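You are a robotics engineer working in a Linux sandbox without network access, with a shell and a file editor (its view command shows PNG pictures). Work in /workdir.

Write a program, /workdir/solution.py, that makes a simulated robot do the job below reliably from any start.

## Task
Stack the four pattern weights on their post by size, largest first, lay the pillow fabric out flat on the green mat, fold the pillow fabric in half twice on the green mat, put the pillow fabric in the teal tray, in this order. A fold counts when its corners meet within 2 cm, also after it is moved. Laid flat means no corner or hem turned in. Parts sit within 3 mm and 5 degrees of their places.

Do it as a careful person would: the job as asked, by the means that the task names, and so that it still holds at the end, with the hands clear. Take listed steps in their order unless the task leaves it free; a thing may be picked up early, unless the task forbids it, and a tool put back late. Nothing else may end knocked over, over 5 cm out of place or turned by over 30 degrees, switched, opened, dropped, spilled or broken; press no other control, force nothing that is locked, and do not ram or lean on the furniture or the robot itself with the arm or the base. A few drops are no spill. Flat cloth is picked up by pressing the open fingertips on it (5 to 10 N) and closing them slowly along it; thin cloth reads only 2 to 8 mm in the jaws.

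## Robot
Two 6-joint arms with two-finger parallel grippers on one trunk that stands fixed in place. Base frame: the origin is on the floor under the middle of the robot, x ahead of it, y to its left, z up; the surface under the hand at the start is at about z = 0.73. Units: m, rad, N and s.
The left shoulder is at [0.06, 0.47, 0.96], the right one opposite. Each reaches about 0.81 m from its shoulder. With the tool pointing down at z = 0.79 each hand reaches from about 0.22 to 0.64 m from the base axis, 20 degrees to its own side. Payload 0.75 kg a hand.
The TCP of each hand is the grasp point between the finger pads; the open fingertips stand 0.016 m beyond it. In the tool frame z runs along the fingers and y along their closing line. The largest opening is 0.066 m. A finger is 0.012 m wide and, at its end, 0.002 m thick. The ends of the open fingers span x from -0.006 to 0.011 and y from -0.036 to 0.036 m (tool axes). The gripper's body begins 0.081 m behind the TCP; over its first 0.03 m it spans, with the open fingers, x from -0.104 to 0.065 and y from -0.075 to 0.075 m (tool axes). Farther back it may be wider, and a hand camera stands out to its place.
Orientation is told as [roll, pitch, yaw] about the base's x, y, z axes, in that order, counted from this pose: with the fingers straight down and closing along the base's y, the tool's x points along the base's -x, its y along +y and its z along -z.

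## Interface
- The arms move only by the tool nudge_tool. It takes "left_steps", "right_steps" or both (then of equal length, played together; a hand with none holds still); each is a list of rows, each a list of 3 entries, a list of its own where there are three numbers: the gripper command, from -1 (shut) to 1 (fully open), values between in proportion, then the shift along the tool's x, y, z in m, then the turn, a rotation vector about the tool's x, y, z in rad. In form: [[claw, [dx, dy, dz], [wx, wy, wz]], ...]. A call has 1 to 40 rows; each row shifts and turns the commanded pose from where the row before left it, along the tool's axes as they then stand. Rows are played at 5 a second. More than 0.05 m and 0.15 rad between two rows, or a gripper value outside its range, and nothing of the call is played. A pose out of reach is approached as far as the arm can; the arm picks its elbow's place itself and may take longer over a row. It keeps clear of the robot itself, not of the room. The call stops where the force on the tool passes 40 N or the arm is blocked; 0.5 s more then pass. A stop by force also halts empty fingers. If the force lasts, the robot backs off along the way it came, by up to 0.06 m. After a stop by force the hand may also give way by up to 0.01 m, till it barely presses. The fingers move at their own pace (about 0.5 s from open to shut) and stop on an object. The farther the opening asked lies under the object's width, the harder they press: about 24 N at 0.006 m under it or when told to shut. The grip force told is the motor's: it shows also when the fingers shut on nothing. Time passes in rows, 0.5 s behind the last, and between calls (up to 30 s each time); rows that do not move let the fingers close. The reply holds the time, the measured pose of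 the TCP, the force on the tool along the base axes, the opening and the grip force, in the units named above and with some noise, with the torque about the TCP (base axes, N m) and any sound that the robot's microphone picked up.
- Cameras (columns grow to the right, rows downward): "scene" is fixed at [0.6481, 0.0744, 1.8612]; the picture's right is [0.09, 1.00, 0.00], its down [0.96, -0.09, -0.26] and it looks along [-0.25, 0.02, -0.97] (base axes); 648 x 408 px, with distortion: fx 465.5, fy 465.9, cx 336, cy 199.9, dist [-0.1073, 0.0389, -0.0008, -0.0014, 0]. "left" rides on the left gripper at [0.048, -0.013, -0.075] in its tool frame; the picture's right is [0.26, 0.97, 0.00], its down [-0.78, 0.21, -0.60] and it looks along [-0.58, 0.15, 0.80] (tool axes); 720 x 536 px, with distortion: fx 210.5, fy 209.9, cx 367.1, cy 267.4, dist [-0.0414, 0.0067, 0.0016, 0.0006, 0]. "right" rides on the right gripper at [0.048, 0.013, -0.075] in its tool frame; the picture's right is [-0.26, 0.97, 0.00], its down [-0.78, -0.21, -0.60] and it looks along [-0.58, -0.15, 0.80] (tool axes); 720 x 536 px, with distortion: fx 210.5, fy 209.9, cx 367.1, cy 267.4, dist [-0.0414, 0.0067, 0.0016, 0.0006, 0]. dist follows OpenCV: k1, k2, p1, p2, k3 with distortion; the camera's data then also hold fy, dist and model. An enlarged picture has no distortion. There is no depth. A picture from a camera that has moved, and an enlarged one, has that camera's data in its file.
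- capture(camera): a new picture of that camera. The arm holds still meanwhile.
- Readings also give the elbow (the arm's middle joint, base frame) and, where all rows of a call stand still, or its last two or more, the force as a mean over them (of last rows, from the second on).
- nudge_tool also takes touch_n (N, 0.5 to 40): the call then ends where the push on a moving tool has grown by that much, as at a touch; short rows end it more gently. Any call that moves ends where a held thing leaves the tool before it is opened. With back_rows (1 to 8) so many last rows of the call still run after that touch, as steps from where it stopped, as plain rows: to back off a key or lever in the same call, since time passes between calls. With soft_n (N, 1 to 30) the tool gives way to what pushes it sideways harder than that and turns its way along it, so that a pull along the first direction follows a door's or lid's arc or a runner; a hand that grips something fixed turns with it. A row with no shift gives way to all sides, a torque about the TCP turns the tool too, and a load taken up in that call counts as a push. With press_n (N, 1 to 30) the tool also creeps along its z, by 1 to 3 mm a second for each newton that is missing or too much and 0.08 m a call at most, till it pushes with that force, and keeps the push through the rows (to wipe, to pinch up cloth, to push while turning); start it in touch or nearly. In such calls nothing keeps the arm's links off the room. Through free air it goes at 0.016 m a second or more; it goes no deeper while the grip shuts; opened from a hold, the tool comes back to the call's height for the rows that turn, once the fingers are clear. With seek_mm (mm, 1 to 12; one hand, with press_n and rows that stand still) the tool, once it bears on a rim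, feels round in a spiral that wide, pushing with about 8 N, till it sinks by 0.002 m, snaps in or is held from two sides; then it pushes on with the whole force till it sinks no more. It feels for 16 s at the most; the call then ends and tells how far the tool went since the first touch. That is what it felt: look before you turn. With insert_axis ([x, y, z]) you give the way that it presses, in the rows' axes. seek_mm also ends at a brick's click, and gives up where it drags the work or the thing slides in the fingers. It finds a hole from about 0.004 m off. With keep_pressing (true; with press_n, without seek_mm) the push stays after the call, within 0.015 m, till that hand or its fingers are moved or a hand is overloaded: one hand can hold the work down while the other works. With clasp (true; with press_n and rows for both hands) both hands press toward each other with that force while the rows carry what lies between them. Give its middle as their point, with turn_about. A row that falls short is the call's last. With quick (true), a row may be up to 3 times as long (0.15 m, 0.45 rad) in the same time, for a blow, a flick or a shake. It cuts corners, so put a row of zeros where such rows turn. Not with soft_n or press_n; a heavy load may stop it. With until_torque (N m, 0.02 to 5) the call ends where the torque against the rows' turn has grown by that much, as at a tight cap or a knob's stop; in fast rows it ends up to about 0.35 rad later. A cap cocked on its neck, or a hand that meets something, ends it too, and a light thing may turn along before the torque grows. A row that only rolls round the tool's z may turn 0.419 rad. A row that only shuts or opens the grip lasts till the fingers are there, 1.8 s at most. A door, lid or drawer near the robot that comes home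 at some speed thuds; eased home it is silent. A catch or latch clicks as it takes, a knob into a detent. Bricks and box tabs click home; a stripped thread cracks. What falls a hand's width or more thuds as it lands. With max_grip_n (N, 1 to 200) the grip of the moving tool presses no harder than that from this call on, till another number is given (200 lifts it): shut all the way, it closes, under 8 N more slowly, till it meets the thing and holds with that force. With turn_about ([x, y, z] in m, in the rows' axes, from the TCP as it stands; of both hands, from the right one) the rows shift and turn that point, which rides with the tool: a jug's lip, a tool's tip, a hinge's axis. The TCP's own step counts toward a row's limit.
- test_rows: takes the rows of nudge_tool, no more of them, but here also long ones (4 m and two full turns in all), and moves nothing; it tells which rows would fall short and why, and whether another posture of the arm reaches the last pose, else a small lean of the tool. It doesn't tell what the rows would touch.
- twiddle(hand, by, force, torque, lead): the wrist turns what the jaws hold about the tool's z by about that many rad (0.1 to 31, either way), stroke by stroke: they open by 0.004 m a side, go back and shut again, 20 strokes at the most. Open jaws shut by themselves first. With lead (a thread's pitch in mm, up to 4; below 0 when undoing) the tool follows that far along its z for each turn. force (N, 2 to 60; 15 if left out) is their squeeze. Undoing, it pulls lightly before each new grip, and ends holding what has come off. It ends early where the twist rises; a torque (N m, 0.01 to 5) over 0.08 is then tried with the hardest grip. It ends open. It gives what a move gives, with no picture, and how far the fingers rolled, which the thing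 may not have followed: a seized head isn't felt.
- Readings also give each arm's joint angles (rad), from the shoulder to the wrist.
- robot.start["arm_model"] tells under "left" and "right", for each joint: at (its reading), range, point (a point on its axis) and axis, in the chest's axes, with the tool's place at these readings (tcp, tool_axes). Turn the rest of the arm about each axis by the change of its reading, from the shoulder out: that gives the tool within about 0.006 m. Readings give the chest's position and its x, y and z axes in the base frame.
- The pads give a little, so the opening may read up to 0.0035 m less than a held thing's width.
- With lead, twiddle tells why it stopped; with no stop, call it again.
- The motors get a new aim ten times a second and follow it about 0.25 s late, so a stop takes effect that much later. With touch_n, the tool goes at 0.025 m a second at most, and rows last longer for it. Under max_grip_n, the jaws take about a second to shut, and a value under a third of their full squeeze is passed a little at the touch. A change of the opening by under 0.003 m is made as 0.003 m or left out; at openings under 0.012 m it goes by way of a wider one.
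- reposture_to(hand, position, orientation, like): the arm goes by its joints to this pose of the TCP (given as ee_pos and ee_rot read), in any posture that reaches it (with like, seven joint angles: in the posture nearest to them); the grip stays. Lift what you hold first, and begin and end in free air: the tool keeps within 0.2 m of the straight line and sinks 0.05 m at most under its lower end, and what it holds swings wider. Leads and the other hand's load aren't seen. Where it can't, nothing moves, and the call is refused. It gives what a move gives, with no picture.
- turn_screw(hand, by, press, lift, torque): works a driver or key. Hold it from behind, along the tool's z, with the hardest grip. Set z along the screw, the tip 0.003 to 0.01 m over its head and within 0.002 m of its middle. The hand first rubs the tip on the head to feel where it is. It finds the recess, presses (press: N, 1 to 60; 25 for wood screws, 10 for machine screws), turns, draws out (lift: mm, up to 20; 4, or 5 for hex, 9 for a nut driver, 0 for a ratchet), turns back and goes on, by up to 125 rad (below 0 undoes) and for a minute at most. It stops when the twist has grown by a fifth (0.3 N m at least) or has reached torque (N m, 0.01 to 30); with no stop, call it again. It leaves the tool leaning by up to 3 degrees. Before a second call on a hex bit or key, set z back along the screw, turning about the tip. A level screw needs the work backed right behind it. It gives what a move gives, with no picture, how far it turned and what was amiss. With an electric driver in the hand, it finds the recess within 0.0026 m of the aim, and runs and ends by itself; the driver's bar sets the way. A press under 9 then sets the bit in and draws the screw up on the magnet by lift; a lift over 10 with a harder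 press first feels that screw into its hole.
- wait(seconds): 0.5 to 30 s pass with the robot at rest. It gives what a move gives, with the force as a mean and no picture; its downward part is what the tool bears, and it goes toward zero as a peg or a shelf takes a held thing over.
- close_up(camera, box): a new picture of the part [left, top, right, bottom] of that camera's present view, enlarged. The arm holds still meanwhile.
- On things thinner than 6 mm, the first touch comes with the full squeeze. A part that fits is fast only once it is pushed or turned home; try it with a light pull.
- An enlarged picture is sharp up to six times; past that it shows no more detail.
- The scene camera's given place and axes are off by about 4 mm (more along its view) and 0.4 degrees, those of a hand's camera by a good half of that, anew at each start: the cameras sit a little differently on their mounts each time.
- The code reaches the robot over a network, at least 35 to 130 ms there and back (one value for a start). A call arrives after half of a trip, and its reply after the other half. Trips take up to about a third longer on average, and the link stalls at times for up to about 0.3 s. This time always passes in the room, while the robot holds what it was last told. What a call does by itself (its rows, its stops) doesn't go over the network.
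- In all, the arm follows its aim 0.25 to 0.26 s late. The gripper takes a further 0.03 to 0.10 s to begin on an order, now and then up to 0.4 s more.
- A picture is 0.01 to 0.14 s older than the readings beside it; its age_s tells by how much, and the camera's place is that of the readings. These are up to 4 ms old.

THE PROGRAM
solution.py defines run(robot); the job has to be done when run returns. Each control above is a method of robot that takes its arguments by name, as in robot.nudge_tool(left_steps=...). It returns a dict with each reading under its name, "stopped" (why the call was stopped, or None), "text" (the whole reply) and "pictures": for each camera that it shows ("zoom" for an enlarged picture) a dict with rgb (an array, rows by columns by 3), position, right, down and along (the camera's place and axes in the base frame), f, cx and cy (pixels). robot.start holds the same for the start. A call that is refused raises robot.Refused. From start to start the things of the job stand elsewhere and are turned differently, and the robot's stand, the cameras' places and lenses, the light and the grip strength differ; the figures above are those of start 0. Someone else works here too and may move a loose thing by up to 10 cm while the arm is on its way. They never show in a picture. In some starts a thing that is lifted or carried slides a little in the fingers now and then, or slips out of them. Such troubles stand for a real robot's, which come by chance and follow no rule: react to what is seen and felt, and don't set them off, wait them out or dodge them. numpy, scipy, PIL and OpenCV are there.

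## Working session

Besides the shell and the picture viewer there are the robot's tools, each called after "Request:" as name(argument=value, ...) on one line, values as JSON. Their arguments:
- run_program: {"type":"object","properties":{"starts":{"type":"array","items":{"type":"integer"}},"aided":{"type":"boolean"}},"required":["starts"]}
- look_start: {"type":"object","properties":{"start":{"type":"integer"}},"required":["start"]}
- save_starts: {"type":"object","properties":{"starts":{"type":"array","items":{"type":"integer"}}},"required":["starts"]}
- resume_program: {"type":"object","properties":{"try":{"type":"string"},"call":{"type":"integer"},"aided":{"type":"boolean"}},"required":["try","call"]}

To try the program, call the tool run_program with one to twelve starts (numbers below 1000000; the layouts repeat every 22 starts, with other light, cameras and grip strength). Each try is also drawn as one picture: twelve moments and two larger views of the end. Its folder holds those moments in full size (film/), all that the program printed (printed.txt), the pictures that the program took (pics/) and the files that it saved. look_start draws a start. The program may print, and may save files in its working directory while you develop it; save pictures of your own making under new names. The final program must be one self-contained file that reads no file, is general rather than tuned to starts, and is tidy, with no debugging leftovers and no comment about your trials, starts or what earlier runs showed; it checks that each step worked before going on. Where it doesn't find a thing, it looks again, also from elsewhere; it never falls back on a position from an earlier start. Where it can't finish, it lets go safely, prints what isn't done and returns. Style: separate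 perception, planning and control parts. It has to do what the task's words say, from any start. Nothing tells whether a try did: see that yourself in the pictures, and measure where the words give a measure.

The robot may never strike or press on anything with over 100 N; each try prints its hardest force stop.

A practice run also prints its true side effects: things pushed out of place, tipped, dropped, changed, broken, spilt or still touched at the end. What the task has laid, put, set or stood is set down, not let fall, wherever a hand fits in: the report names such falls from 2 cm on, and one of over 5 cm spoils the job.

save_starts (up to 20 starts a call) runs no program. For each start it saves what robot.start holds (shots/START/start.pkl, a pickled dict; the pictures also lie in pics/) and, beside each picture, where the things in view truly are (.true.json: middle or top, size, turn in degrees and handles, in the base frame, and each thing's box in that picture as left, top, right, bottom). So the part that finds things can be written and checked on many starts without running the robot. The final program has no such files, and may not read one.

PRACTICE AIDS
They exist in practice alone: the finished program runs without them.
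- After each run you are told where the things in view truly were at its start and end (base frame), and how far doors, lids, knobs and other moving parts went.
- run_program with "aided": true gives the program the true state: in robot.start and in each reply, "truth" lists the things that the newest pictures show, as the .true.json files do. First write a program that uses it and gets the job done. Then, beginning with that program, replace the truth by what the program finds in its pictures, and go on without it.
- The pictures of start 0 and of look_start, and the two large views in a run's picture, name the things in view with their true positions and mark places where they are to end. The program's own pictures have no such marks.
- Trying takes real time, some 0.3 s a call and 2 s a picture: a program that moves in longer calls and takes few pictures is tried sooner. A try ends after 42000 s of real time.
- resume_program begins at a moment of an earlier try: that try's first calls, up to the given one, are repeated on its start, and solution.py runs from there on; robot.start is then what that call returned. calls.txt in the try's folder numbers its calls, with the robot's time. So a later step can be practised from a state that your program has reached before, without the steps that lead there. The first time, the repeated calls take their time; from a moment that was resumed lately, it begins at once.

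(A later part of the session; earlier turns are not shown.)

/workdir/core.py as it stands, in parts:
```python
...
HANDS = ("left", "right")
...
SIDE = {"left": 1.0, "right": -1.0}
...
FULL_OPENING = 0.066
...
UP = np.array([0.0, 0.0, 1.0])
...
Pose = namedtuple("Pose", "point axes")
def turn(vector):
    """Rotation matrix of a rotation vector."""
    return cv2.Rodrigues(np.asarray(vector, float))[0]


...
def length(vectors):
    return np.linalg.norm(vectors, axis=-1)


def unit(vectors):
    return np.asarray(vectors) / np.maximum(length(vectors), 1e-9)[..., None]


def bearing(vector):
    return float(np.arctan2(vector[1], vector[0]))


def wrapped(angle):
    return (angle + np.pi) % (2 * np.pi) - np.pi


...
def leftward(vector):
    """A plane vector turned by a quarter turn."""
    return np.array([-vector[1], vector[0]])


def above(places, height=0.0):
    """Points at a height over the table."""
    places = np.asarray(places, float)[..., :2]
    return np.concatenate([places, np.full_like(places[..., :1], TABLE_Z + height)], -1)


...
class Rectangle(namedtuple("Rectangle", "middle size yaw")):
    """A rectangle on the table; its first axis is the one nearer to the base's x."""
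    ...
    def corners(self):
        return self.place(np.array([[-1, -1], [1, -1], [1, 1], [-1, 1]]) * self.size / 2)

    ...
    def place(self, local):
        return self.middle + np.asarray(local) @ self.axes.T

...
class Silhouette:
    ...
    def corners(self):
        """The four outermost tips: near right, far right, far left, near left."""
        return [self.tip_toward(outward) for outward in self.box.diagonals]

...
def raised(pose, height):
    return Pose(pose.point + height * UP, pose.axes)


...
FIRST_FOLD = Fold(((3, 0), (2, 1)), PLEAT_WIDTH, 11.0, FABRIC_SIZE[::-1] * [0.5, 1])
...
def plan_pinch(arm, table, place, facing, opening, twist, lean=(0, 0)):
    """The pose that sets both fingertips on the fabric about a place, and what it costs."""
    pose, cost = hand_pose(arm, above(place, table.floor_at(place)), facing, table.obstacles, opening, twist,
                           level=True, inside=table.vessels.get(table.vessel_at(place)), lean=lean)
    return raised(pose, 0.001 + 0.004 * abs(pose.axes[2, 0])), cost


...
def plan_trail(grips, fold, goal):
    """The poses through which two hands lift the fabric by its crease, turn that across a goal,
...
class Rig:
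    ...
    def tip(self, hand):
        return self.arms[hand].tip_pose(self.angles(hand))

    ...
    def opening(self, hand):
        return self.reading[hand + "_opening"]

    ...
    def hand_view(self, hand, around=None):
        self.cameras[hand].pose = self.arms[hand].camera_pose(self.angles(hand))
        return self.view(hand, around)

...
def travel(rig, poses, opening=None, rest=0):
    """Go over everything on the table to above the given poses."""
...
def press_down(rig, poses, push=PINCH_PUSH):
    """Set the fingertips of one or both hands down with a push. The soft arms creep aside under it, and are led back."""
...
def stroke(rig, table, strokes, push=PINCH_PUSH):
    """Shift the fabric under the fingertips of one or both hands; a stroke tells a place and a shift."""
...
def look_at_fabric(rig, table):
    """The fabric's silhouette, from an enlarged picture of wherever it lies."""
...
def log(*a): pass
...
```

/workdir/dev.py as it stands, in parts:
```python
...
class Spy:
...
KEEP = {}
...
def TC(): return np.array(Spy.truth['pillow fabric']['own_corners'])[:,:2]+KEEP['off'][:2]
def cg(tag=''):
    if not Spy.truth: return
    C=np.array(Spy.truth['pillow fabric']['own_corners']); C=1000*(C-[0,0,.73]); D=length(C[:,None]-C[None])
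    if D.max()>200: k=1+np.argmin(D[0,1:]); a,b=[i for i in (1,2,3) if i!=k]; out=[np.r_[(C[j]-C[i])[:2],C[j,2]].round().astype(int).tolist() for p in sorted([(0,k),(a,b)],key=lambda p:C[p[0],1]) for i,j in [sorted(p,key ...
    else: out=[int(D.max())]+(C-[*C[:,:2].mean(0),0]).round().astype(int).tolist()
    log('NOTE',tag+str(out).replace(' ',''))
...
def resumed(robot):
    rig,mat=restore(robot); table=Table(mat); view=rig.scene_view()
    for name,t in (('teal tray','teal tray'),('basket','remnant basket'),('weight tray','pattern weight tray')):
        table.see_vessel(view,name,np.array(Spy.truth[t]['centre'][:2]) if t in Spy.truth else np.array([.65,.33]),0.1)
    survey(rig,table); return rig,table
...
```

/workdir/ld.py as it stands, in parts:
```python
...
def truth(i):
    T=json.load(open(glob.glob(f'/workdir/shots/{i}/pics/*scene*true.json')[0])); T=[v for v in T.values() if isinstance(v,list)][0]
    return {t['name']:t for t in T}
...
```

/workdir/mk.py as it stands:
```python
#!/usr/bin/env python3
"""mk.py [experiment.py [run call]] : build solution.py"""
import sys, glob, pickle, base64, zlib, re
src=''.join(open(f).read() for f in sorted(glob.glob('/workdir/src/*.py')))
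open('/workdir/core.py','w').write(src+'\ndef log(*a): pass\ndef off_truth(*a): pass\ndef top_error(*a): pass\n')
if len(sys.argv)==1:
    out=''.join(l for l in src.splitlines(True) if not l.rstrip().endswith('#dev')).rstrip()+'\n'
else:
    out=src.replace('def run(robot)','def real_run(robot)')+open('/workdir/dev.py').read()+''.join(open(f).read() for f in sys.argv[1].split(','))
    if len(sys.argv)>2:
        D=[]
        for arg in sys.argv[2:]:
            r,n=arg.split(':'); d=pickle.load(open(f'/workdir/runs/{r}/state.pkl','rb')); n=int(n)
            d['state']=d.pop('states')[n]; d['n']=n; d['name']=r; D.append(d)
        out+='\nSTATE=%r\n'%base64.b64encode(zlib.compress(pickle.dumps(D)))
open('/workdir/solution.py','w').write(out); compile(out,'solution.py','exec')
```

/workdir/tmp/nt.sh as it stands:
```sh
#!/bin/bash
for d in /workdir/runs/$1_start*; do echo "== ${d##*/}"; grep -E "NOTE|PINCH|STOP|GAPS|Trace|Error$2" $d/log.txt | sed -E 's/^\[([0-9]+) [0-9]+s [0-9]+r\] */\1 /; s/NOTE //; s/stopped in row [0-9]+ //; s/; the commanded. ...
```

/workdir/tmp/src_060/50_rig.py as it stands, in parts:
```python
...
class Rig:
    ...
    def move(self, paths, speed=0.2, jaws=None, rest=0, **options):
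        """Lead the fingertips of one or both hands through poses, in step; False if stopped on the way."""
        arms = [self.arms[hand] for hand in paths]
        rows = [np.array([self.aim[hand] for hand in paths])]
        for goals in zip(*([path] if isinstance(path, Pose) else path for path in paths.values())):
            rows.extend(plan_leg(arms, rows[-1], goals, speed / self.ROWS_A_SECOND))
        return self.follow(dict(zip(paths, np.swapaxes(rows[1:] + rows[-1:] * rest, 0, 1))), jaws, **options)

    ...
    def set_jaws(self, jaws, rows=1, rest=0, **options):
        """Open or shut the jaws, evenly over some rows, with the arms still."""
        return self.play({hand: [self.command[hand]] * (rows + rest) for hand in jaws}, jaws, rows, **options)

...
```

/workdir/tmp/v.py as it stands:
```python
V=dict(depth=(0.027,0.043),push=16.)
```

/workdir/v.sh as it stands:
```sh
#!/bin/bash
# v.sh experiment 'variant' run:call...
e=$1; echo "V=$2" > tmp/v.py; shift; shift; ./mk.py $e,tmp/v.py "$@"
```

View /workdir/tmp/a.png

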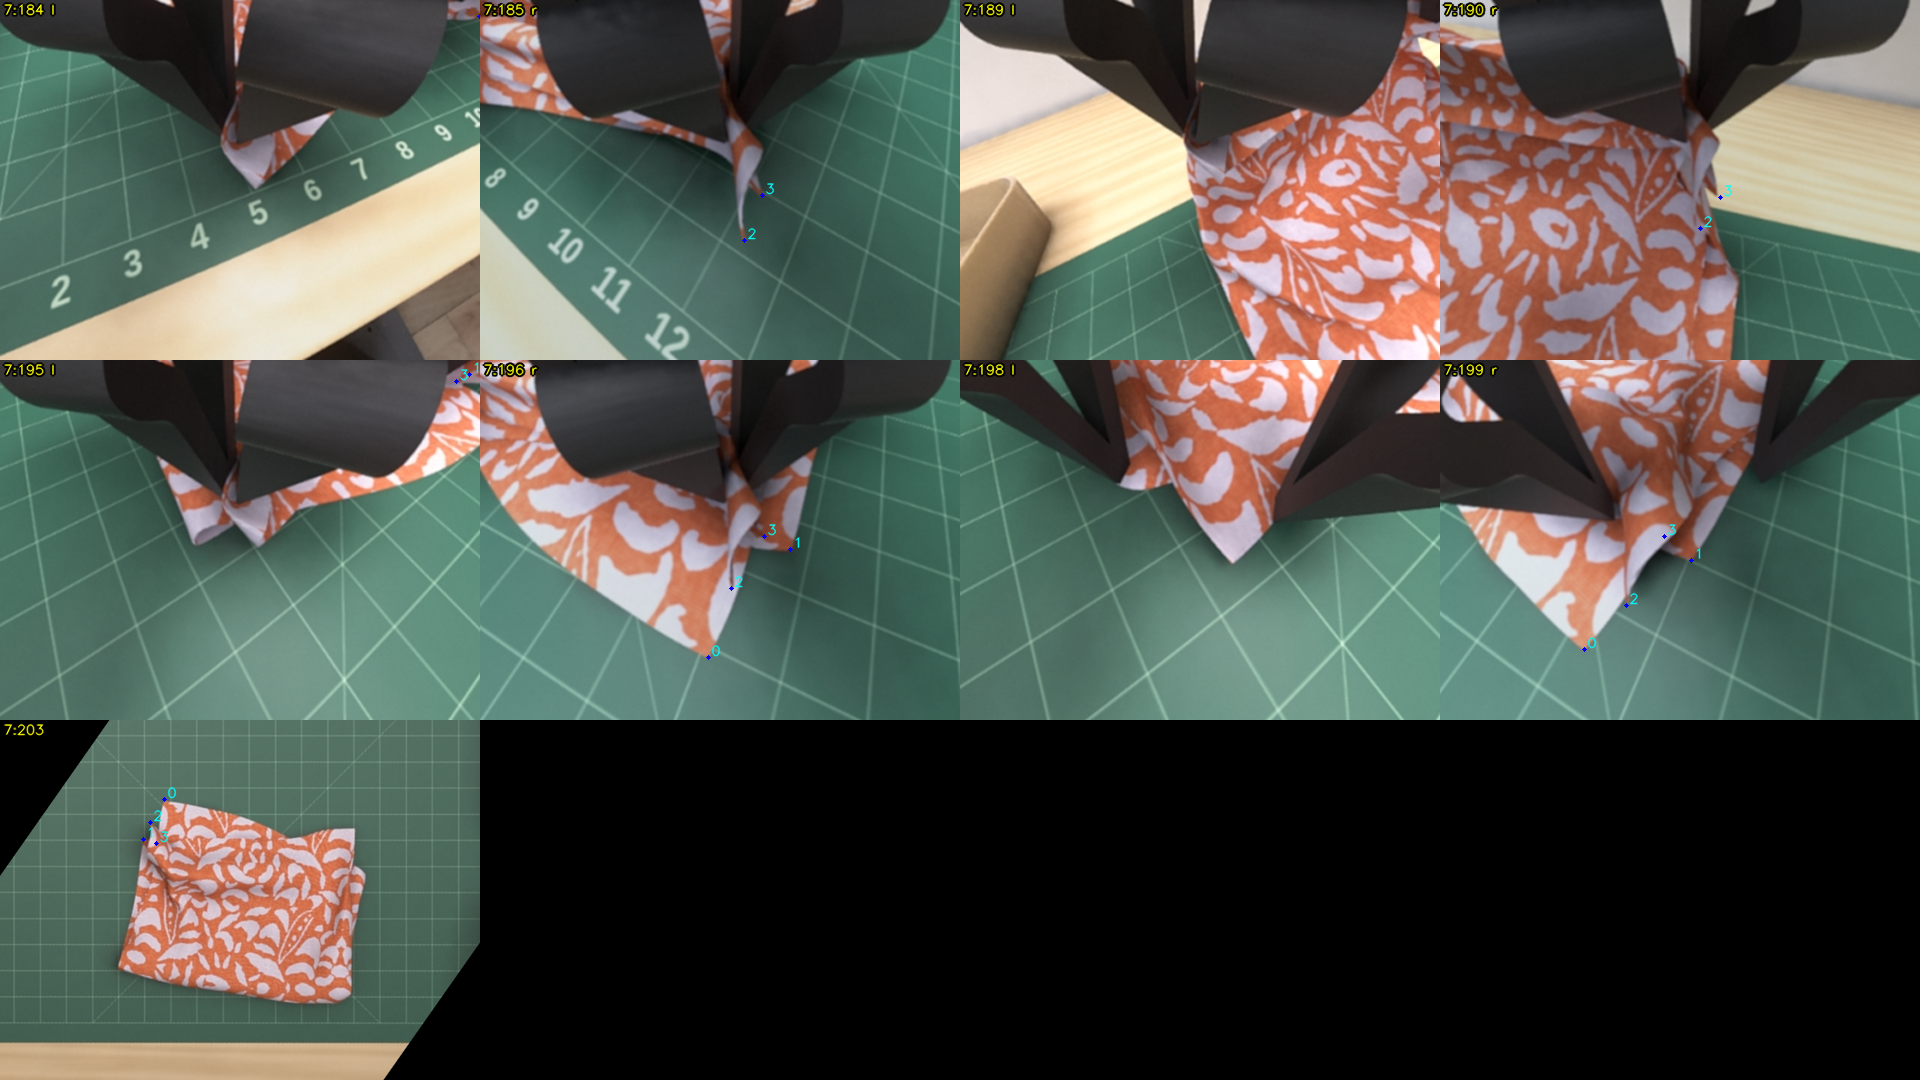

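```bash
cd /workdir; sed -n 82,98p src/50_rig.py; sed -n 131,177p src/50_rig.py; cat > e41.py <<'EOF'
def TC3(): return 1000*np.array(Spy.truth['pillow fabric']['own_corners'])
def main(robot):
    rig,table=resumed(robot); seen=look_at_fabric(rig,table); cg('start')
    P=[c.place for c in seen.corners()]; ax=unit(P[1]-P[0]); along=leftward(ax); h='right'; first=True
    s=lambda v:str(np.round(v).astype(int).tolist()).replace(' ','')
    for inset,lean,push,rows in V['L']:
        C=TC(); end=(C[1]+C[2])/2
        pose=plan_pinch(rig.arms[h],table,end+inset/1000*along,along,FULL_OPENING,0.0,lean*along)[0]
        if first: travel(rig,{h:pose},FULL_OPENING); first=False
        C0=TC3(); d=lambda: s(((TC3()-C0)[:,:2]@ax)[[1,0,2,3]])
        press_down(rig,{h:pose},push); out=[]
        for w in V.get('W',(0.05,0.03,0.002)):
            n=max(1,round(rows*(rig.jaws[h]-w)/0.064)); rig.set_jaws({h:w},rows=n); out.append(d()+'%.0fN'%rig.push(h))
        rig.set_jaws({h:FULL_OPENING},rows=6); rig.move({h:raised(pose,0.03)},speed=0.1)
        log('NOTE',inset,lean,push,rows,*out,'>',d())
    cg('end')
EOF
./v.sh e41.py 'dict(L=[(25,.5,21,7),(25,.5,21,18),(25,.5,10,7),(25,.5,10,18),(25,0,21,7),(25,0,21,18),(25,0,10,18),(12,0,15,7),(12,0,15,18),(40,0,15,18),(40,.5,15,18),(25,.5,28,18)])' 069_start7:169
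```

```text
    def move(self, paths, speed=0.2, jaws=None, rest=0, **options):
        """Lead the fingertips of one or both hands through poses, in step; False if stopped on the way."""
        arms = [self.arms[hand] for hand in paths]
        rows = [np.array([self.aim[hand] for hand in paths])]
        for goals in zip(*([path] if isinstance(path, Pose) else path for path in paths.values())):
            rows.extend(plan_leg(arms, rows[-1], goals, speed / self.ROWS_A_SECOND))
        return self.follow(dict(zip(paths, np.swapaxes(rows[1:] + rows[-1:] * rest, 0, 1))), jaws, **options)

    def steer(self, hand, pose, speed=0.06):
        """Move to a pose, aiming past it by as much as the hand has missed its last goal."""
        return self.move({hand: Pose(pose.point + self.miss(hand), pose.axes)}, speed)

    def set_jaws(self, jaws, rows=1, rest=0, **options):
        """Open or shut the jaws, evenly over some rows, with the arms still."""
        return self.play({hand: [self.command[hand]] * (rows + rest) for hand in jaws}, jaws, rows, **options)

    def follow(self, tracks, jaws=None, **options):
    def play(self, commands, jaws, jaw_rows=None, **options):
        """Go through commanded TCP poses; False if stopped by force or by the end of the reach.

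        Soft things that settle in the jaws also end a call, so the rest is then played on."""
        total = len(next(iter(commands.values())))
        widths = {hand: np.interp(np.arange(total) + 1, [0, jaw_rows or total],
                                  [self.jaws[hand], jaws.get(hand, self.jaws[hand])]) for hand in commands}
        self.jaws.update(jaws)
        done = 0
        while done < total:
            rows, origins = self.rows_for(commands, widths, done)
            self.reading = self.robot.nudge_tool(**rows, **options)
            if not self.reading["stopped"] and "out of reach" not in self.reading["text"]:
                done = origins[-1] + 1
                continue
            log('STOP', self.reading["stopped"])  #dev
            self.adrift.update(HANDS)
            settled = re.search(r"row (\d+).*left the tool", self.reading["text"])
            for hand in commands if settled else HANDS:
                self.command[hand] = self.arms[hand].read_pose(self.angles(hand) - self.DROOP)
            if not settled:
                for hand in HANDS:
                    self.aim[hand], self.lead[hand] = self.angles(hand), np.zeros(6)
                return False
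            done = origins[min(int(settled[1]), len(origins)) - 1]
        return True

    def rows_for(self, commands, widths, first):
        """The rows of one call, from a given pose on, and the pose that each row leads toward."""
        rows, origins = {hand + "_steps": [] for hand in commands}, []
        for index in range(first, len(next(iter(commands.values())))):
            legs = {hand: (self.command[hand], poses[index]) for hand, poses in commands.items()}
            parts = 1 + int(max(max(length(end.point - begin.point) / 0.0495,
                                    length(turn_vector(begin.axes.T @ end.axes)) / 0.149)
                                for begin, end in legs.values()))
            if len(origins) + parts > self.ROWS_A_CALL:
                break
            origins += [index] * parts
            for (hand, leg), part in product(legs.items(), range(1, parts + 1)):
                last, pose = self.command[hand], blend(*leg, part / parts)
                rows[hand + "_steps"].append([float(np.clip(2 * widths[hand][index] / FULL_OPENING - 1, -1, 1)),
                                              ((pose.point - last.point) @ last.axes).round(7).tolist(),
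                                              turn_vector(last.axes.T @ pose.axes).round(7).tolist()])
                self.command[hand] = pose
        return rows, origins
```

Request:
resume_program(try="069_start7", call=169, aided=true)

```text
start 7: the program ran to its end; ended at 434 s after 120 calls; force stops 0; side effects: none; picture: runs/072_start7/film.png
truly, at the start (base frame, m): weight post middle [0.573, -0.366, 0.772], turned 131.0 degrees; large pattern weight middle [0.403, -0.447, 0.744], turned -94.0 degrees; medium pattern weight middle [0.324, -0.37, 0.744], turned 111.0 degrees; small pattern weight middle [0.325, -0.443, 0.744], turned 1.0 degrees; tiny pattern weight middle [0.408, -0.371, 0.744], turned -94.0 degrees; pillow fabric middle [0.65, 0.318, 0.753], its own corners [[0.746, 0.395, 0.745], [0.574, 0.422, 0.739], [0.54, 0.251, 0.739], [0.741, 0.222, 0.747]], 27% lying open; green mat top [0.475, -0.025, 0.73], turned 90.0 degrees; fabric tray top [0.394, 0.366, 0.734], turned -94.0 degrees; pattern weight tray middle [0.358, -0.414, 0.736], turned -94.0 degrees; teal tray middle [0.394, 0.366, 0.75], turned -94.0 degrees; remnant basket middle [0.65, 0.315, 0.76], turned -100.0 degrees
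truly, at the end (base frame, m): weight post middle [0.573, -0.366, 0.772], turned 131.0 degrees; large pattern weight middle [0.403, -0.447, 0.744], turned -94.0 degrees; medium pattern weight middle [0.324, -0.37, 0.744], turned 111.0 degrees; small pattern weight middle [0.325, -0.443, 0.744], turned 1.0 degrees; tiny pattern weight middle [0.408, -0.371, 0.744], turned -94.0 degrees; pillow fabric middle [0.425, -0.021, 0.735], its own corners [[0.56, -0.139, 0.731], [0.525, -0.142, 0.731], [0.309, -0.136, 0.731], [0.299, -0.116, 0.731]], 47% lying open; green mat top [0.475, -0.025, 0.73], turned 90.0 degrees; fabric tray top [0.394, 0.366, 0.734], turned -94.0 degrees; pattern weight tray middle [0.358, -0.414, 0.736], turned -94.0 degrees; teal tray middle [0.394, 0.366, 0.75], turned -94.0 degrees
```

```bash
cd /workdir; tmp/nt.sh 072 | tr '|' '\n'
```

```text
== 072_start7
173 start[[16,3,1],[-14,1,2]]
183 25 0.5 21 7 [-6,-7,12,11]19N [-20,-22,23,23]19N [-42,-40,49,49]18N > [-13,-12,12,12]
192 STOP None
193 25 0.5 21 18 [-9,-8,3,2]19N [-28,-27,5,4]19N [-42,-39,23,27]18N > [-17,-14,-17,-12]
202 STOP (right hand): LT
205 25 0.5 10 7 [-4,-9,5,0]13N [-19,-23,16,9]14N [-34,-38,34,29]9N > [-9,-12,1,1]
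213 25 0.5 10 18 [-4,-6,2,0]8N [-15,-18,13,6]5N [-23,-25,21,24]5N > [9,7,5,7]
223 25 0 21 7 [4,4,10,7]16N [-7,-7,19,16]16N [-29,-30,30,25]16N > [-20,-20,-3,-6]
233 25 0 21 18 [-4,-5,4,3]25N [-19,-19,15,13]23N [-35,-34,28,23]24N > [-10,-10,5,3]
242 25 0 10 18 [-6,-7,0,-5]12N [-20,-22,8,3]12N [-44,-41,24,17]10N > [-3,-2,-8,-9]
252 12 0 15 7 [-2,-2,4,3]19N [-14,-14,11,10]21N [-31,-20,22,18]18N > [-6,3,-5,-6]
260 12 0 15 18 [-9,-6,3,1]13N [-22,-19,11,8]9N [-39,-29,18,11]11N > [-12,-3,3,-4]
269 40 0 15 18 [1,-1,11,4]16N [-14,-17,21,13]15N [-44,-39,37,28]15N > [-13,-11,-4,-9]
278 40 0.5 15 18 [-4,-7,7,3]12N [-19,-22,18,10]13N [-50,-44,34,29]12N > [-10,-11,-3,-3]
283 STOP (right hand): LT
285 STOP (right hand): LT
289 25 0.5 28 18 [0,0,8,1]22N [-9,-8,11,2]20N [-23,-22,28,9]21N > [2,2,10,-2]
289 end[[-35,-3,1],[-10,20,1]]
```

```bash
cd /workdir; cat > e41.py <<'EOF'
def TC3(): return 1000*np.array(Spy.truth['pillow fabric']['own_corners'])
def main(robot):
    rig,table=resumed(robot); seen=look_at_fabric(rig,table); cg('start')
    P=[c.place for c in seen.corners()]; ax=unit(P[1]-P[0]); along=leftward(ax); h='right'; first=True
    s=lambda v:str(np.round(v).astype(int).tolist()).replace(' ','')
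    for inset,lean,push,grip in V['L']:
        C=TC(); end=C.mean(0)
        pose=plan_pinch(rig.arms[h],table,end+inset/1000*along,along,FULL_OPENING,0.0,lean*along)[0]
        if first: travel(rig,{h:pose},FULL_OPENING); first=False
        def d():
            C=TC3(); r=length(C-1000*(rig.tip(h).point-KEEP['off'])); return s([r[0]-r[1],r[3]-r[2],r[1]-r[2]])
        press_down(rig,{h:pose},push); out=[d()]
        rig.set_jaws({h:grip/1000},rows=7); out.append(d())
        for z in (0.012,0.04,0.08):
            rig.move({h:raised(pose,z)},speed=0.05,rest=2); out.append(d()+'%.1f'%(1000*rig.opening(h)))
            if z==0.04: rig.hand_view(h)
        press_down(rig,{h:pose},12.)
        rig.set_jaws({h:FULL_OPENING},rows=6); rig.move({h:raised(pose,0.03)},speed=0.1)
        log('NOTE',inset,lean,push,grip,*out,'>',d(),round(length(TC3()[1]-TC3()[2])))
        if length(TC3()[1]-TC3()[2])<290:
            C=TC(); 
            for k,w in ((1,1),(2,-1)): stroke(rig,table,{h:(C[k]-w*0.04*ax+0.025*along,w*ax*(0.31-length(C[1]-C[2]))/2)})
            first=True
    cg('end')
EOF
./v.sh e41.py 'dict(L=[(25,.5,21,2),(25,0,21,2),(40,0,15,2),(25,.5,12,2),(25,0,12,1),(40,.5,15,2)])' 069_start7:169
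```

```text
(no output)
```

Request:
resume_program(try="069_start7", call=169, aided=true)

```text
start 7: the program ran to its end; ended at 506 s after 178 calls; force stops 0; side effects: none; picture: runs/073_start7/film.png
truly, at the start (base frame, m): weight post middle [0.573, -0.366, 0.772], turned 131.0 degrees; large pattern weight middle [0.403, -0.447, 0.744], turned -94.0 degrees; medium pattern weight middle [0.324, -0.37, 0.744], turned 111.0 degrees; small pattern weight middle [0.325, -0.443, 0.744], turned 1.0 degrees; tiny pattern weight middle [0.408, -0.371, 0.744], turned -94.0 degrees; pillow fabric middle [0.65, 0.318, 0.753], its own corners [[0.746, 0.395, 0.745], [0.574, 0.422, 0.739], [0.54, 0.251, 0.739], [0.741, 0.222, 0.747]], 27% lying open; green mat top [0.475, -0.025, 0.73], turned 90.0 degrees; fabric tray top [0.394, 0.366, 0.734], turned -94.0 degrees; pattern weight tray middle [0.358, -0.414, 0.736], turned -94.0 degrees; teal tray middle [0.394, 0.366, 0.75], turned -94.0 degrees; remnant basket middle [0.65, 0.315, 0.76], turned -100.0 degrees
truly, at the end (base frame, m): weight post middle [0.573, -0.366, 0.772], turned 131.0 degrees; large pattern weight middle [0.403, -0.447, 0.744], turned -94.0 degrees; medium pattern weight middle [0.324, -0.37, 0.744], turned 111.0 degrees; small pattern weight middle [0.325, -0.443, 0.744], turned 1.0 degrees; tiny pattern weight middle [0.408, -0.371, 0.744], turned -94.0 degrees; pillow fabric middle [0.375, -0.169, 0.733], its own corners [[0.519, -0.293, 0.731], [0.513, -0.277, 0.732], [0.217, -0.276, 0.73], [0.222, -0.253, 0.73]], 51% lying open; green mat top [0.475, -0.025, 0.73], turned 90.0 degrees; fabric tray top [0.394, 0.366, 0.734], turned -94.0 degrees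; pattern weight tray middle [0.358, -0.414, 0.736], turned -94.0 degrees; teal tray middle [0.394, 0.366, 0.75], turned -94.0 degrees
```

```bash
cd /workdir; tmp/nt.sh 073 | tr '|' '\n';  R=0.2 python3 tmp/hv.py 073 4 7:178-330
```

```text
== 073_start7
173 start[[16,3,1],[-14,1,2]]
191 25 0.5 21 2 [14,-15,-17] [17,-10,-11] [17,-10,-8]3.2 [17,-8,-15]3.2 [15,-5,-18]3.2 > [9,-17,7] 245
219 25 0 21 2 [10,-17,-9] [16,-8,-7] [16,-8,-6]3.4 [16,-9,-12]3.4 [16,-9,-17]3.4 > [6,-26,10] 240
251 40 0 15 2 [11,-26,-31] [14,-26,-18] [15,-21,-21]8.9 [16,-19,-19]8.9 [30,0,-21]8.9 > [30,5,-54] 168
280 25 0.5 12 2 [31,8,-12] [33,10,-11] [34,11,-15]3.2 [32,13,-17]3.2 [29,8,-18]3.2 > [30,-15,19] 183
308 25 0 12 1 [27,-19,-22] [29,-17,-23] [29,-17,-23]7.2 [34,-16,-42]7.2 [41,-10,-47]7.2 > [40,-10,-54] 200
335 40 0.5 15 2 [32,-10,-12] [43,-10,-32] [43,-9,-30]3.6 [41,-9,-28]3.6 [45,-10,-33]3.6 > [33,-12,-41] 136
347 end[[-6,16,2],[5,23,0]]
```

View /workdir/tmp/a.png

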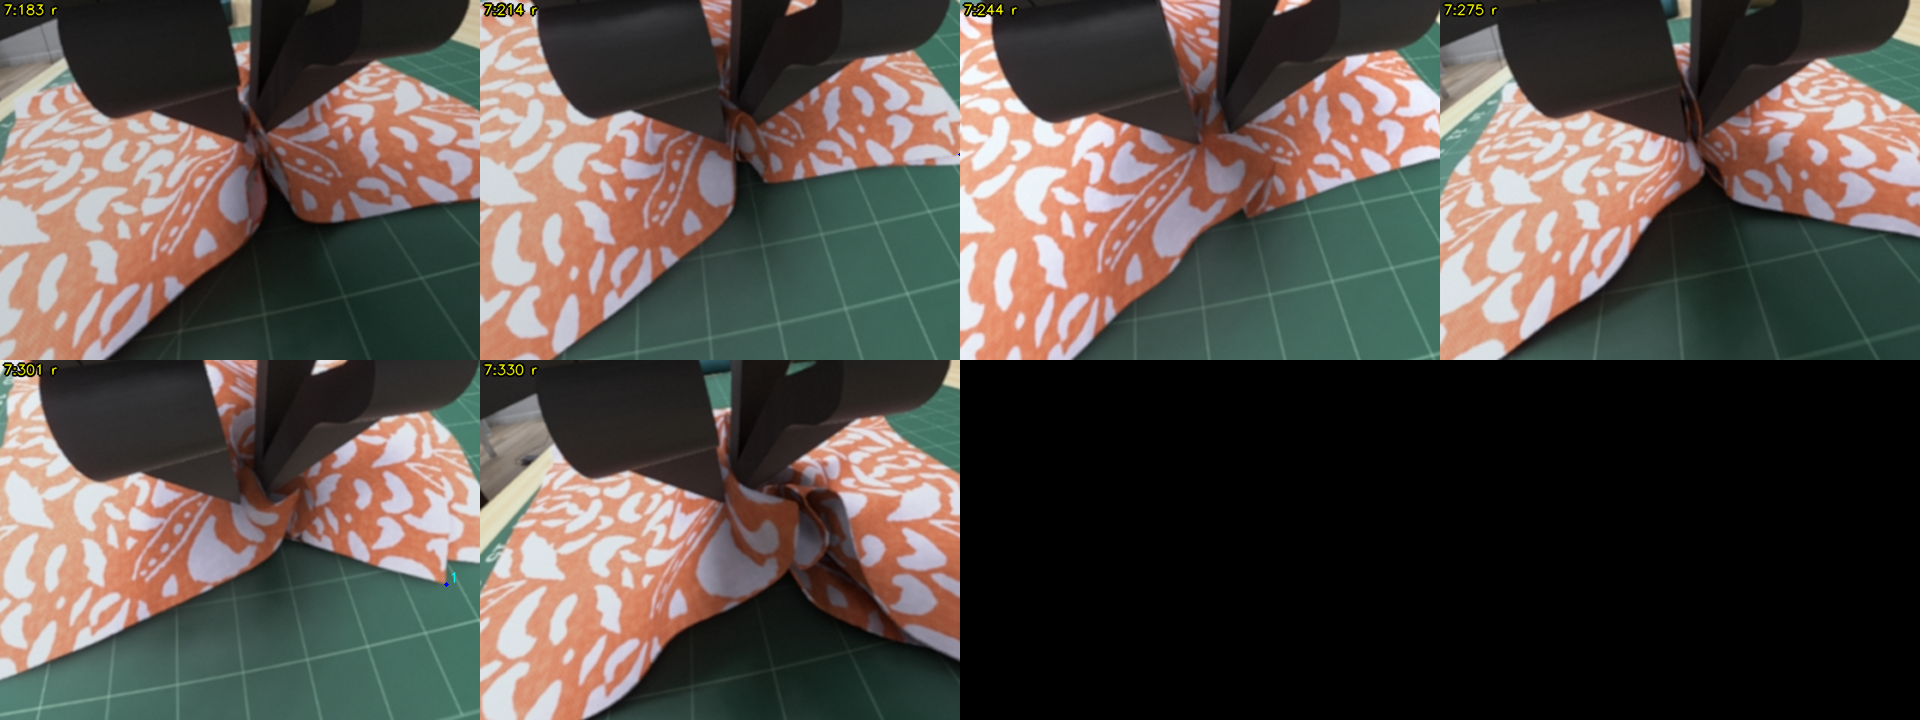

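```bash
cd /workdir; for n in 061 062 063 064 065 066 067 068; do tmp/nt.sh $n | cut -c1-700; done; cat e37.py
```

```text
== 061_start8
110 {'F2': {'insets': (0.02, 0.02), 'leans': (0.35, 0.35), 'w': (0.048, 0.048), 'push': 16.0, 'd': 0.143, 'Ts': [{'drag': 0.12}, {'drag': 0.12}]}}|112 GAPS [424, 308, 435, 298, 544, 508]|126 GAPS [428, 309, 434, 307, 531, 528]|152 GAPS [428, 311, 432, 310, 532, 529]|152 cost [0.0, 0.23]|161 Pl0.0023|161 Pr0.0018|164 hang[[17,-5,15],[5,-12,18]]|167 down[[-2,9,1],[17,-8,12]]|172 F1[[-1,9,1],[17,-9,12]]|184 SW[[9,3,1],[-7,-21,1]]|184 cost [0.0, 0.0]|193 Pl0.0028|193 Pr0.0023|195 hang[199,[66,38,1],[13,-67,19],[12,-70,17],[-91,100,1]]|198 down[192,[101,74,1],[-5,-86,1],[-8,-70,4],[-87,82,1]]|200 down[196,[91,64,1],[-1,-86,1],[-9,-72,1],[-81,94,0]]|205 F2[195,[90,64,1],[0,-84,1],[-8,-72,1],[-82,9
== 062_start8
186 {'F2': {'insets': (0.025, 0.02), 'leans': (0.35, 0.35), 'w': (0.066, 0.066), 'push': 21.0, 'd': 0.135, 'Ts': [{'drag': 0.12}, {'drag': 0.12}]}}|188 cost [0.0, 0.0]|197 Pl0.0037|197 Pr0.0035|199 hang[35,[-8,-6,13],[7,2,30],[-2,0,28],[4,4,45]]|202 down[40,[18,-12,1],[3,-7,2],[-6,8,1],[-14,12,2]]|204 down[38,[15,-13,1],[1,-9,2],[-3,9,1],[-14,12,2]]|209 F2[39,[16,-13,1],[2,-8,2],[-4,10,1],[-14,12,2]]|209  39 r[2,-28,10]t[0,-1,7]z2|
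== 063_start8
186 {'F2': {'insets': (0.045, 0.02), 'leans': (0.4, 0.4), 'w': (0.048, 0.066), 'push': (11.0, 21.0), 'd': 0.135, 'Ts': [{'drag': 0.12}, {'drag': 0.12}|188 cost [0.0, 0.0]|200 Pl0.003|200 Pr0.0035|202 hang[32,[-8,-6,14],[21,1,28],[-10,-2,28],[-2,8,25]]|205 down[30,[12,-14,1],[-2,-1,4],[-8,3,1],[-2,13,2]]|207 down[29,[10,-15,1],[-2,-1,5],[-6,4,1],[-3,12,2]]|212 F2[29,[10,-15,1],[-2,0,5],[-6,4,1],[-3,12,2]]|
== 064_start8
186 {'F2': {'insets': (0.07, 0.02), 'leans': (0.6, 0.45), 'w': (0.066, 0.066), 'push': (21.0, 21.0), 'd': 0.135, 'Ts': [{'drag': 0.12}, {'drag': 0.12}|188 cost [0.0, 0.0]|202 Pl0.0035|202 Pr0.0035|204 hang[26,[4,9,12],[13,-1,32],[-10,-8,27],[-8,0,25]]|207 down[20,[12,-5,1],[-1,-1,3],[-8,-1,1],[-3,8,2]]|209 down[21,[14,-3,1],[-2,-2,3],[-6,-3,1],[-5,7,2]]|214 F2[20,[12,-4,1],[-2,-2,3],[-6,-2,1],[-4,7,2]]|
== 065_start8
216 {'inset': 0.003}|225 STOP (left hand): LT|227 Pl0.0039|228 up[19,[12,-6,1],[-2,0,3],[-7,-2,1],[-3,7,2]]|231 [19,[12,-6,1],[-1,0,3],[-7,-2,1],[-3,7,2]]|235 [24,[13,3,17],[-1,-1,28],[-7,-8,9],[-6,6,26]]|239 [25,[12,-1,42],[1,2,38],[-8,-1,38],[-5,0,23]]|243 [21,[12,-5,5],[0,4,7],[-8,-8,5],[-4,10,6]]|251 END[22,[12,-5,5],[0,4,8],[-8,-8,5],[-4,10,7]]|
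== 066_start8
114 GAPS [424, 308, 435, 298, 544, 508]|114 oooo 12 12|114 FLAT 141|114 GAPS [424, 308, 435, 298, 544, 508]|126 GAPS [427, 308, 433, 308, 530, 529]|137 GAPS [427, 311, 433, 310, 535, 525]|148 GAPS [431, 308, 435, 309, 533, 530]|155 Pl0.0083|155 Pr0.0023|156 STOP (left hand): LT|160 [[2,-12,25],[11,-11,28]]|162 Pl0.0023|162 Pr0.0023|163 [[-1,9,1],[-5,-9,2]]|165 Pl0.0023|165 Pr0.0021|171 FOLD[[-1,9,1],[-5,-10,2]]|171 size 7.0 21.0 1.016|184 SW[[9,2,1],[-10,4,2]]|190 Pl0.0083|190 Pr0.0087|192 [29,[7,-7,13],[5,2,37],[-6,0,12],[-6,5,10]]|194 Pl0.003|194 Pr0.0035|195 [21,[6,-6,1],[-12,-3,2],[0,2,1],[6,8,1]]|197 Pl0.0035|197 Pr0.0032|203 FOLD[19,[6,-6,1],[-12,-2,3],[0,0,1],[5,8,1]]|203 size 14.0 2.
== 067_start8
205 {'flap': 0.018}|213 STOP (left hand): LT|215 Pl0.0053|218 [17,[6,-4,1],[-6,8,4],[-4,-6,1],[2,1,1]]|221 [14,[7,0,38],[-6,2,31],[-3,-1,40],[2,0,32]]|223 [20,[7,0,6],[-6,9,8],[-5,-11,6],[3,3,5]]|236 END[16,[7,0,5],[-8,5,8],[-3,-6,5],[3,2,5]]|
== 068_start8
205 {'flap': -0.005, 'end': 0.185, 'out': 0.025, 'open': 0.05}|214 Pl0.0039|217 [19,[6,-5,1],[-11,3,4],[0,-3,1],[5,5,1]]|219 [20,[9,4,5],[-8,4,14],[-5,-12,1],[4,4,6]]|221 [18,[8,-1,5],[-8,6,8],[-5,-10,6],[5,6,5]]|230 END[18,[8,-1,5],[-8,6,8],[-5,-10,6],[5,6,5]]|
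def main(robot):
    rig,table=resumed(robot); log('NOTE',V); seen=look_at_fabric(rig,table); arm=rig.arms['left']
    tray = table.vessels["teal tray"].outline; way = seen.box.axes[:, 1]; flap=V['flap']
    place=seen.rim_toward(way)-(flap+0.033)*way+V.get('aside',0)*seen.box.axes[:,0]; loc=seen.box.local(place)
    pose=plan_pinch(arm,table,place,seen.box.axes[:,0],0.066,0.0)[0]
    travel(rig,{'left':pose},0.066); press_down(rig,{'left':pose},V.get('push',21.)); rig.set_jaws({'left':FABRIC_GRIP},rows=8)
    rig.move({'left':raised(pose,0.012)},speed=0.05,rest=2); log('PINCHED left',rig.opening('left')); rig.hand_view('left')
    wall, axes = -tray.size[1] / 2, hand_axes(tray.axes[:, 0]); end=wall+V['end']
    for seg in [[(wall-0.05, 0.075), (wall+0.03, 0.07)], [(wall+0.1, 0.035)],[(end, 0.025),(end,0.013)]]:
        rig.move({"left": [Pose(above(tray.place((loc[0], past)), height), axes) for past, height in seg]}, speed=0.08,rest=1)
        rig.hand_view('left'); cg()
    look_at_fabric(rig,table)
    rig.move({'left': shifted(rig.goal('left'), V['out']*tray.axes[:,1])}, 0.03, {'left':V['open']},rest=2); rig.hand_view('left'); lift_off(rig,['left']); rig.hand_view('left'); park(rig); look_at_fabric(rig,table); cg('END')
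```

```bash
cd /workdir; for d in runs/0[3-6]*_start*; do if grep -q "NOTE {" $d/log.txt 2>/dev/null; then echo -n "${d##*/} "; grep -m1 "NOTE {" $d/log.txt | sed 's/.*NOTE //; s/[ '"'"']//g' | cut -c1-210; fi; done | head -34
```

```text
044_start8 {insets:(0.009,0.038),stop:1}
045_start8 {insets:(0.018,0.038)}
046_start8 {insets:(0.013,0.038),stop:1,regrip:0.022,push:11}
047_start8 {insets:(0.031,0.042),stop:1,push:21,drop:0.194,G:{PLEAT_WIDTH:0.066}}
048_start8 {insets:(0.018,0.038),stop:1,way:-1,drop:0.206}
052_start8 {hand:right,d:0.021,w:(0.035,0.018,0.003)}
053_start8 {way:-1,bite:{l:0.04,r:0}}
055_start8 {bias:(0.006,0.003)}
056_start8 {S:[(0.06,0.02,9.0),(0.05,0.025,7.0)]}
057_start8 {bias:(0.003,0.003),way:-1}
058_start8 {bias:(0.003,0.003),w:(0.066,0.066),insets:(0.031,0.042),push:21.0,d:0.195}
059_start8 {bias:(0.003,0.003),insets:(0.009,0.038),push:14.0}
060_start8 {}
061_start8 {F2:{insets:(0.02,0.02),leans:(0.35,0.35),w:(0.048,0.048),push:16.0,d:0.143,Ts:[{drag:0.12},{drag:0.12}]}}
062_start8 {F2:{insets:(0.025,0.02),leans:(0.35,0.35),w:(0.066,0.066),push:21.0,d:0.135,Ts:[{drag:0.12},{drag:0.12}]}}
063_start8 {F2:{insets:(0.045,0.02),leans:(0.4,0.4),w:(0.048,0.066),push:(11.0,21.0),d:0.135,Ts:[{drag:0.12},{drag:0.12}]}}
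064_start8 {F2:{insets:(0.07,0.02),leans:(0.6,0.45),w:(0.066,0.066),push:(21.0,21.0),d:0.135,Ts:[{drag:0.12},{drag:0.12}]}}
065_start8 {inset:0.003}
067_start8 {flap:0.018}
068_start8 {flap:-0.005,end:0.185,out:0.025,open:0.05}
```

```bash
cd /workdir; grep -l "span" e2*.py e3*.py | tr '\n' ' '; for n in 032 033 034 035 036 037 038 039 040 041 042 043 049 050 051 054; do tmp/nt.sh $n | tr -d '\n' | sed 's/[0-9]* P[lr][0-9.]*|//g; s/|[0-9]* /|/g; s/ //g' | cut -c1-420; echo; done
```

```text
e20.py e21.py e28.py e32.py e35.py e36.py ==032_start8149F1[[-8,2,3],[12,-13,2]]|(0.035,0,0.035)|STOP(righthand):LT|sc[[-7,23,46],[12,-13,2]]|rightbeyond0.037inset0.040swing-0.14|up[[46,89,209],[10,-15,2]]|Traceback(mostrecentcalllast):|

==033_start8149F1[[-8,2,3],[12,-13,2]]|(0.05,0.8,0.05)|STOP(righthand):LT|sc[[15,32,65],[12,-12,2]]|rightbeyond0.039inset0.054swing-0.05|up[[-35,128,219],[7,-20,2]]|Traceback(mostrecentcalllast):|

==034_start8149[[-8,2,3],[12,-13,2]]|STOP(lefthand):theforceonthetoolpasseditslimitat52N(thereadingsarefromafterthestop)|l180.0030.251F15.63.5z1.30.8o2.1[40.40.]|open[[-7,2,3],[14,-1,7]]|STOP(righthand):theforceonthetoolpasseditslimitat40N(thereadingsarefromafterthestop)|r180.0030.251F16.16.0z1.61.3o2.1[48.41.]|open[[-1,2,3],[14,-3,6]]|[[-1,1,3],[14,-3,6]]|l180.0030.0651F18.011.8z1.21.5o2.3[56.56.]|open[[-2,2,4],[14,

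==035_start8149F1[[-8,2,3],[12,-13,2]]|(0.035,0,0.035)|sc[[-17,9,84],[12,-13,2]]|rightbeyond0.014inset0.037swing-0.14|up[[-16,7,222],[10,-14,2]]|mv[[4,5],[3,4]]|down[38,[11,-13,1],[8,-18,17],[-10,-9,33]]|open[42,[10,-13,1],[8,-16,32],[-11,4,34]]|mv[[10,14],[10,13]]|F2[64,[-10,13,1],[4,41,19],[1,61,21]]|STOP(lefthand):LT|sc[78,[9,-9,2],[-5,-12,74],[13,-22,75]]|MISSED|open[35,[7,-10,1],[17,21,10],[-18,13,12]]|END[41,[-

==036_start8149F1[[-8,2,3],[12,-13,2]]|(0.05,0.8,0.05)|sc[[3,24,89],[12,-13,2]]|rightbeyond0.016inset0.050swing-0.05|up[[7,22,228],[12,-13,2]]|tilt[[4,25,174],[12,-13,2]]|mv[[-1,3],[0,1]]|down[43,[-11,11,1],[0,1,12],[7,-4,38]]|open[51,[11,-12,2],[19,-7,23],[20,17,44]]|mv[[4,9],[5,8]]|F2[75,[11,-12,2],[41,56,14],[26,14,28]]|sc[60,[10,-11,2],[32,-26,45],[36,4,49]]|MISSED|open[74,[-54,-47,1],[-45,-59,2],[-18,-63,10]]|EN

==037_start8149F1[[-8,2,3],[12,-13,2]]|1|SW[[-1,7,2],[3,-17,2]]|sc[[0,3,59],[-2,-18,2]]|up[166,[-5,-17,2],[-99,-87,84],[-99,-84,106]]|farc2:2[39.45.][60.-143.]|mv[[0,-2],[-2,-2]]|down[50,[-3,-17,3],[-31,-30,7],[-31,-27,30]]|open[26,[-3,-16,2],[4,-2,13],[-6,-22,15]]|mv[[6,2],[4,1]]|F2[25,[-3,-16,2],[8,1,11],[-8,-19,14]]|SW2[25,[-11,12,1],[-8,18,11],[-3,-7,14]]|

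==038_start8149F1[[-8,2,3],[12,-13,2]]|0|SW[[4,7,3],[-11,-14,2]]|sc[[-12,-12,2],[12,19,52]]|up[168,[-13,-12,2],[-139,-26,93],[-125,-8,99]]|farc2:8[59.8.][1.-153.]|mv[[8,-3],[4,-2]]|down[57,[-9,-13,2],[-54,-16,13],[-41,1,22]]|open[55,[-8,-13,2],[-47,-25,17],[-32,-6,20]]|mv[[4,0],[-1,1]]|F2[34,[19,-3,1],[11,-16,2],[-10,-13,17]]|SW2[38,[5,17,1],[15,6,2],[6,-14,23]]|

==039_start811218|STOP(righthand):LT|hang[[-22,-18,21],[9,26,16]]|touch[[4,18,1],[13,24,1]]|down[[-1,-18,2],[2,20,1]]|F1[[-1,-18,2],[2,20,1]]|SW[[20,-2,1],[-16,4,2]]|hang[49,[-23,34,14],[2,14,25],[-16,37,30]]|touch[53,[24,-28,1],[-17,-41,1],[18,-1,1]]|down[44,[32,-17,1],[-7,-33,1],[19,3,1]]|F2[44,[32,-17,1],[-7,-33,1],[19,3,1]]|

==040_start811218|GAPS[424,308,435,298,544,508]|skew[17.28.]|S(1,3)18|GAPS[432,310,437,308,544,522]|skew[12.16.]|S(1,3)11|GAPS[433,309,437,310,541,527]|skew[7.11.]|S(1,3)7|GAPS[434,308,439,309,541,528]|skew[7.10.]|S(1,3)7|GAPS[434,308,436,309,539,528]|skew[7.8.]|hang[[-14,-12,16],[0,15,15]]|touch[[-1,-13,2],[16,15,1]]|down[[0,-13,3],[5,13,1]]|F1[[3,-15,2],[5,13,1]]|SW[[-15,0,2],[12,-3,1]]|STOP(righthand):LT|hang[75,[

==041_start8154(18,0.004)|STOP(righthand):LT|hang[136,[-61,-29,30],[-35,-33,40],[73,-44,49]]|touch[85,[-75,40,4],[-66,38,15],[-57,18,18]]|down[87,[59,-45,1],[-14,3,1],[12,-18,2]]|F2[87,[60,-45,1],[-13,3,1],[12,-18,2]]|

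==042_start8154(18,0.038)|hang[39,[-23,26,14],[-6,6,29],[-16,22,29]]|touch[34,[16,-30,1],[6,-32,1],[15,-6,1]]|down[24,[-9,-5,1],[-5,16,1],[-19,15,4]]|F2[21,[-9,-5,1],[-4,13,1],[-17,13,5]]|

==043_start8112GAPS[424,308,435,298,544,508]|GAPS[434,308,437,310,538,530]|GAPS[434,308,437,310,538,530]|hang[[-25,-9,14],[-1,13,9]]|down[[1,-13,3],[3,10,1]]|F1[[1,-14,2],[3,10,1]]|SW[[-13,-3,2],[11,0,1]]|STOP(lefthand):LT|STOP(righthand):LT|hang[179,[110,63,1],[23,178,5],[41,169,14]]|down[[-87,-86,3],[-6,21,2]]|F2[[-88,-87,3],[-7,21,2]]|STOP(lefthand):LT|rim[[-147,119,1],[6,243,19]]|in[[153,-125,7],[2,260,29]]|END[[

==049_start8183[('end',{})]|[29,[-2,6,2],[-2,-6,5],[16,-2,3],[-12,4,9]]|on[29,[-2,6,2],[-2,-6,5],[16,-2,3],[-12,4,9]]|jog[29,[-2,6,2],[-2,-6,5],[16,-2,3],[-12,4,9]]|off[29,[-2,6,2],[-2,-6,5],[16,-2,3],[-12,4,9]]|END[29,[-2,6,2],[-2,-6,5],[16,-2,3],[-12,4,9]]|

==050_start8183[('end',{})]|[29,[-2,6,2],[-2,-6,5],[16,-2,3],[-12,4,9]]|on[29,[-3,6,1],[-1,-6,2],[16,-2,2],[-13,4,3]]|jog[28,[-2,6,1],[0,-7,2],[16,-2,2],[-12,3,4]]|off[28,[-2,6,1],[-1,-7,2],[16,-2,2],[-12,3,4]]|END[28,[-2,6,1],[-1,-7,2],[16,-2,2],[-12,3,4]]|

==051_start8183[('end',{'layers':1.2,'push':13})]|[29,[-2,6,2],[-2,-6,5],[16,-2,3],[-12,4,9]]|on[26,[-2,6,0],[0,-7,5],[14,-1,0],[-12,3,1]]|jog[21,[6,6,0],[-1,-6,16],[-1,-3,0],[-4,4,1]]|off[28,[-2,6,3],[-2,-6,7],[15,-4,1],[-12,4,5]]|END[28,[-2,6,2],[-2,-6,7],[15,-4,1],[-12,4,5]]|

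==054_start8202[[-13,-4,2],[11,-1,1]]|
```

```bash
cd /workdir; cat >> dev.py <<'EOF'
def TC3(): return 1000*np.array(Spy.truth['pillow fabric']['own_corners'])
def ss(v): return str(np.round(v).astype(int).tolist()).replace(' ','')
def pairs(): C=TC3(); return ss(C[0]-C[1])+ss(C[3]-C[2])
EOF
cat > e42.py <<'EOF'
def main(robot):
    rig,table=resumed(robot); grips={h:rig.goal(h) for h in HANDS}
    goal = Rectangle(table.mat.place((-0.165, 0.0)) * [1, 0.5], None, 0.0)
    up,down=plan_trail(grips,FIRST_FOLD,goal)
    mid=(grips['left'].point+grips['right'].point)/2; cr=grips['left'].point-grips['right'].point; R0=turn(wrapped(-bearing(-leftward(cr[:2])))*UP)
    def at(x,z,span=0.99,roll=0.,yaws=(0,0),lean=0.,y=0.):
        R=turn(np.array([0,-np.clip(3*(x-0.47),0,0.7),0]))
        return {h:Pose(above(np.array([x,y]),z)+turn(np.array([roll,0,0]))@(span*R0@(grips[h].point-mid)),R@turn(w*UP)@turn(np.array([roll-SIDE[h]*lean,0,0]))@R0@grips[h].axes) for h,w in zip(HANDS,yaws)}
    rig.move(up,speed=0.12,rest=2); log('NOTE up',pairs())
    for T in V['L']:
        rig.move(at(0.45,0.3,**T),speed=0.1,rest=5); log('NOTE',str(T).replace("'",'').replace(' ',''),pairs(),round(length(TC3()[0]-TC3()[3])))
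EOF
./v.sh e42.py 'dict(L=[{},dict(span=.9),dict(span=.8),dict(span=.7,lean=.3),{},dict(roll=.2),dict(roll=.4),dict(roll=.6),{},dict(roll=-.2),dict(roll=-.4),dict(roll=-.6),{},dict(span=.9,yaws=(.6,.6)),dict(span=.9,yaws=(-.6,-.6)),dict(span=.85,yaws=(.6,-.6)),{},dict(lean=.3),dict(lean=-.15),dict(span=1.02),{}])' 069_start7:143
```

```text
(no output)
```

Request:
resume_program(try="069_start7", call=143, aided=true)

```text
start 7: the program ran to its end; ended at 265 s after 24 calls; force stops 0; side effects: pillow fabric is still touched; picture: runs/074_start7/film.png
truly, at the start (base frame, m): weight post middle [0.573, -0.366, 0.772], turned 131.0 degrees; large pattern weight middle [0.403, -0.447, 0.744], turned -94.0 degrees; medium pattern weight middle [0.324, -0.37, 0.744], turned 111.0 degrees; small pattern weight middle [0.325, -0.443, 0.744], turned 1.0 degrees; tiny pattern weight middle [0.408, -0.371, 0.744], turned -94.0 degrees; pillow fabric middle [0.65, 0.318, 0.753], its own corners [[0.746, 0.395, 0.745], [0.574, 0.422, 0.739], [0.54, 0.251, 0.739], [0.741, 0.222, 0.747]], 27% lying open; green mat top [0.475, -0.025, 0.73], turned 90.0 degrees; fabric tray top [0.394, 0.366, 0.734], turned -94.0 degrees; pattern weight tray middle [0.358, -0.414, 0.736], turned -94.0 degrees; teal tray middle [0.394, 0.366, 0.75], turned -94.0 degrees; remnant basket middle [0.65, 0.315, 0.76], turned -100.0 degrees
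truly, at the end (base frame, m): weight post middle [0.573, -0.366, 0.772], turned 131.0 degrees; large pattern weight middle [0.403, -0.447, 0.744], turned -94.0 degrees; medium pattern weight middle [0.324, -0.37, 0.744], turned 111.0 degrees; small pattern weight middle [0.325, -0.443, 0.744], turned 1.0 degrees; tiny pattern weight middle [0.408, -0.371, 0.744], turned -94.0 degrees; pillow fabric middle [0.457, -0.005, 0.92], its own corners [[0.471, 0.165, 0.822], [0.473, 0.149, 0.826], [0.464, -0.162, 0.812], [0.442, -0.138, 0.815]], 8% lying open; fabric tray top [0.394, 0.366, 0.734], turned -94.0 degrees; teal tray middle [0.394, 0.366, 0.75], turned -94.0 degrees; remnant basket middle [0.65, 0.315, 0.76], turned -100.0 degrees; pattern weight tray middle [0.358, -0.414, 0.736], turned -94.0 degrees
```

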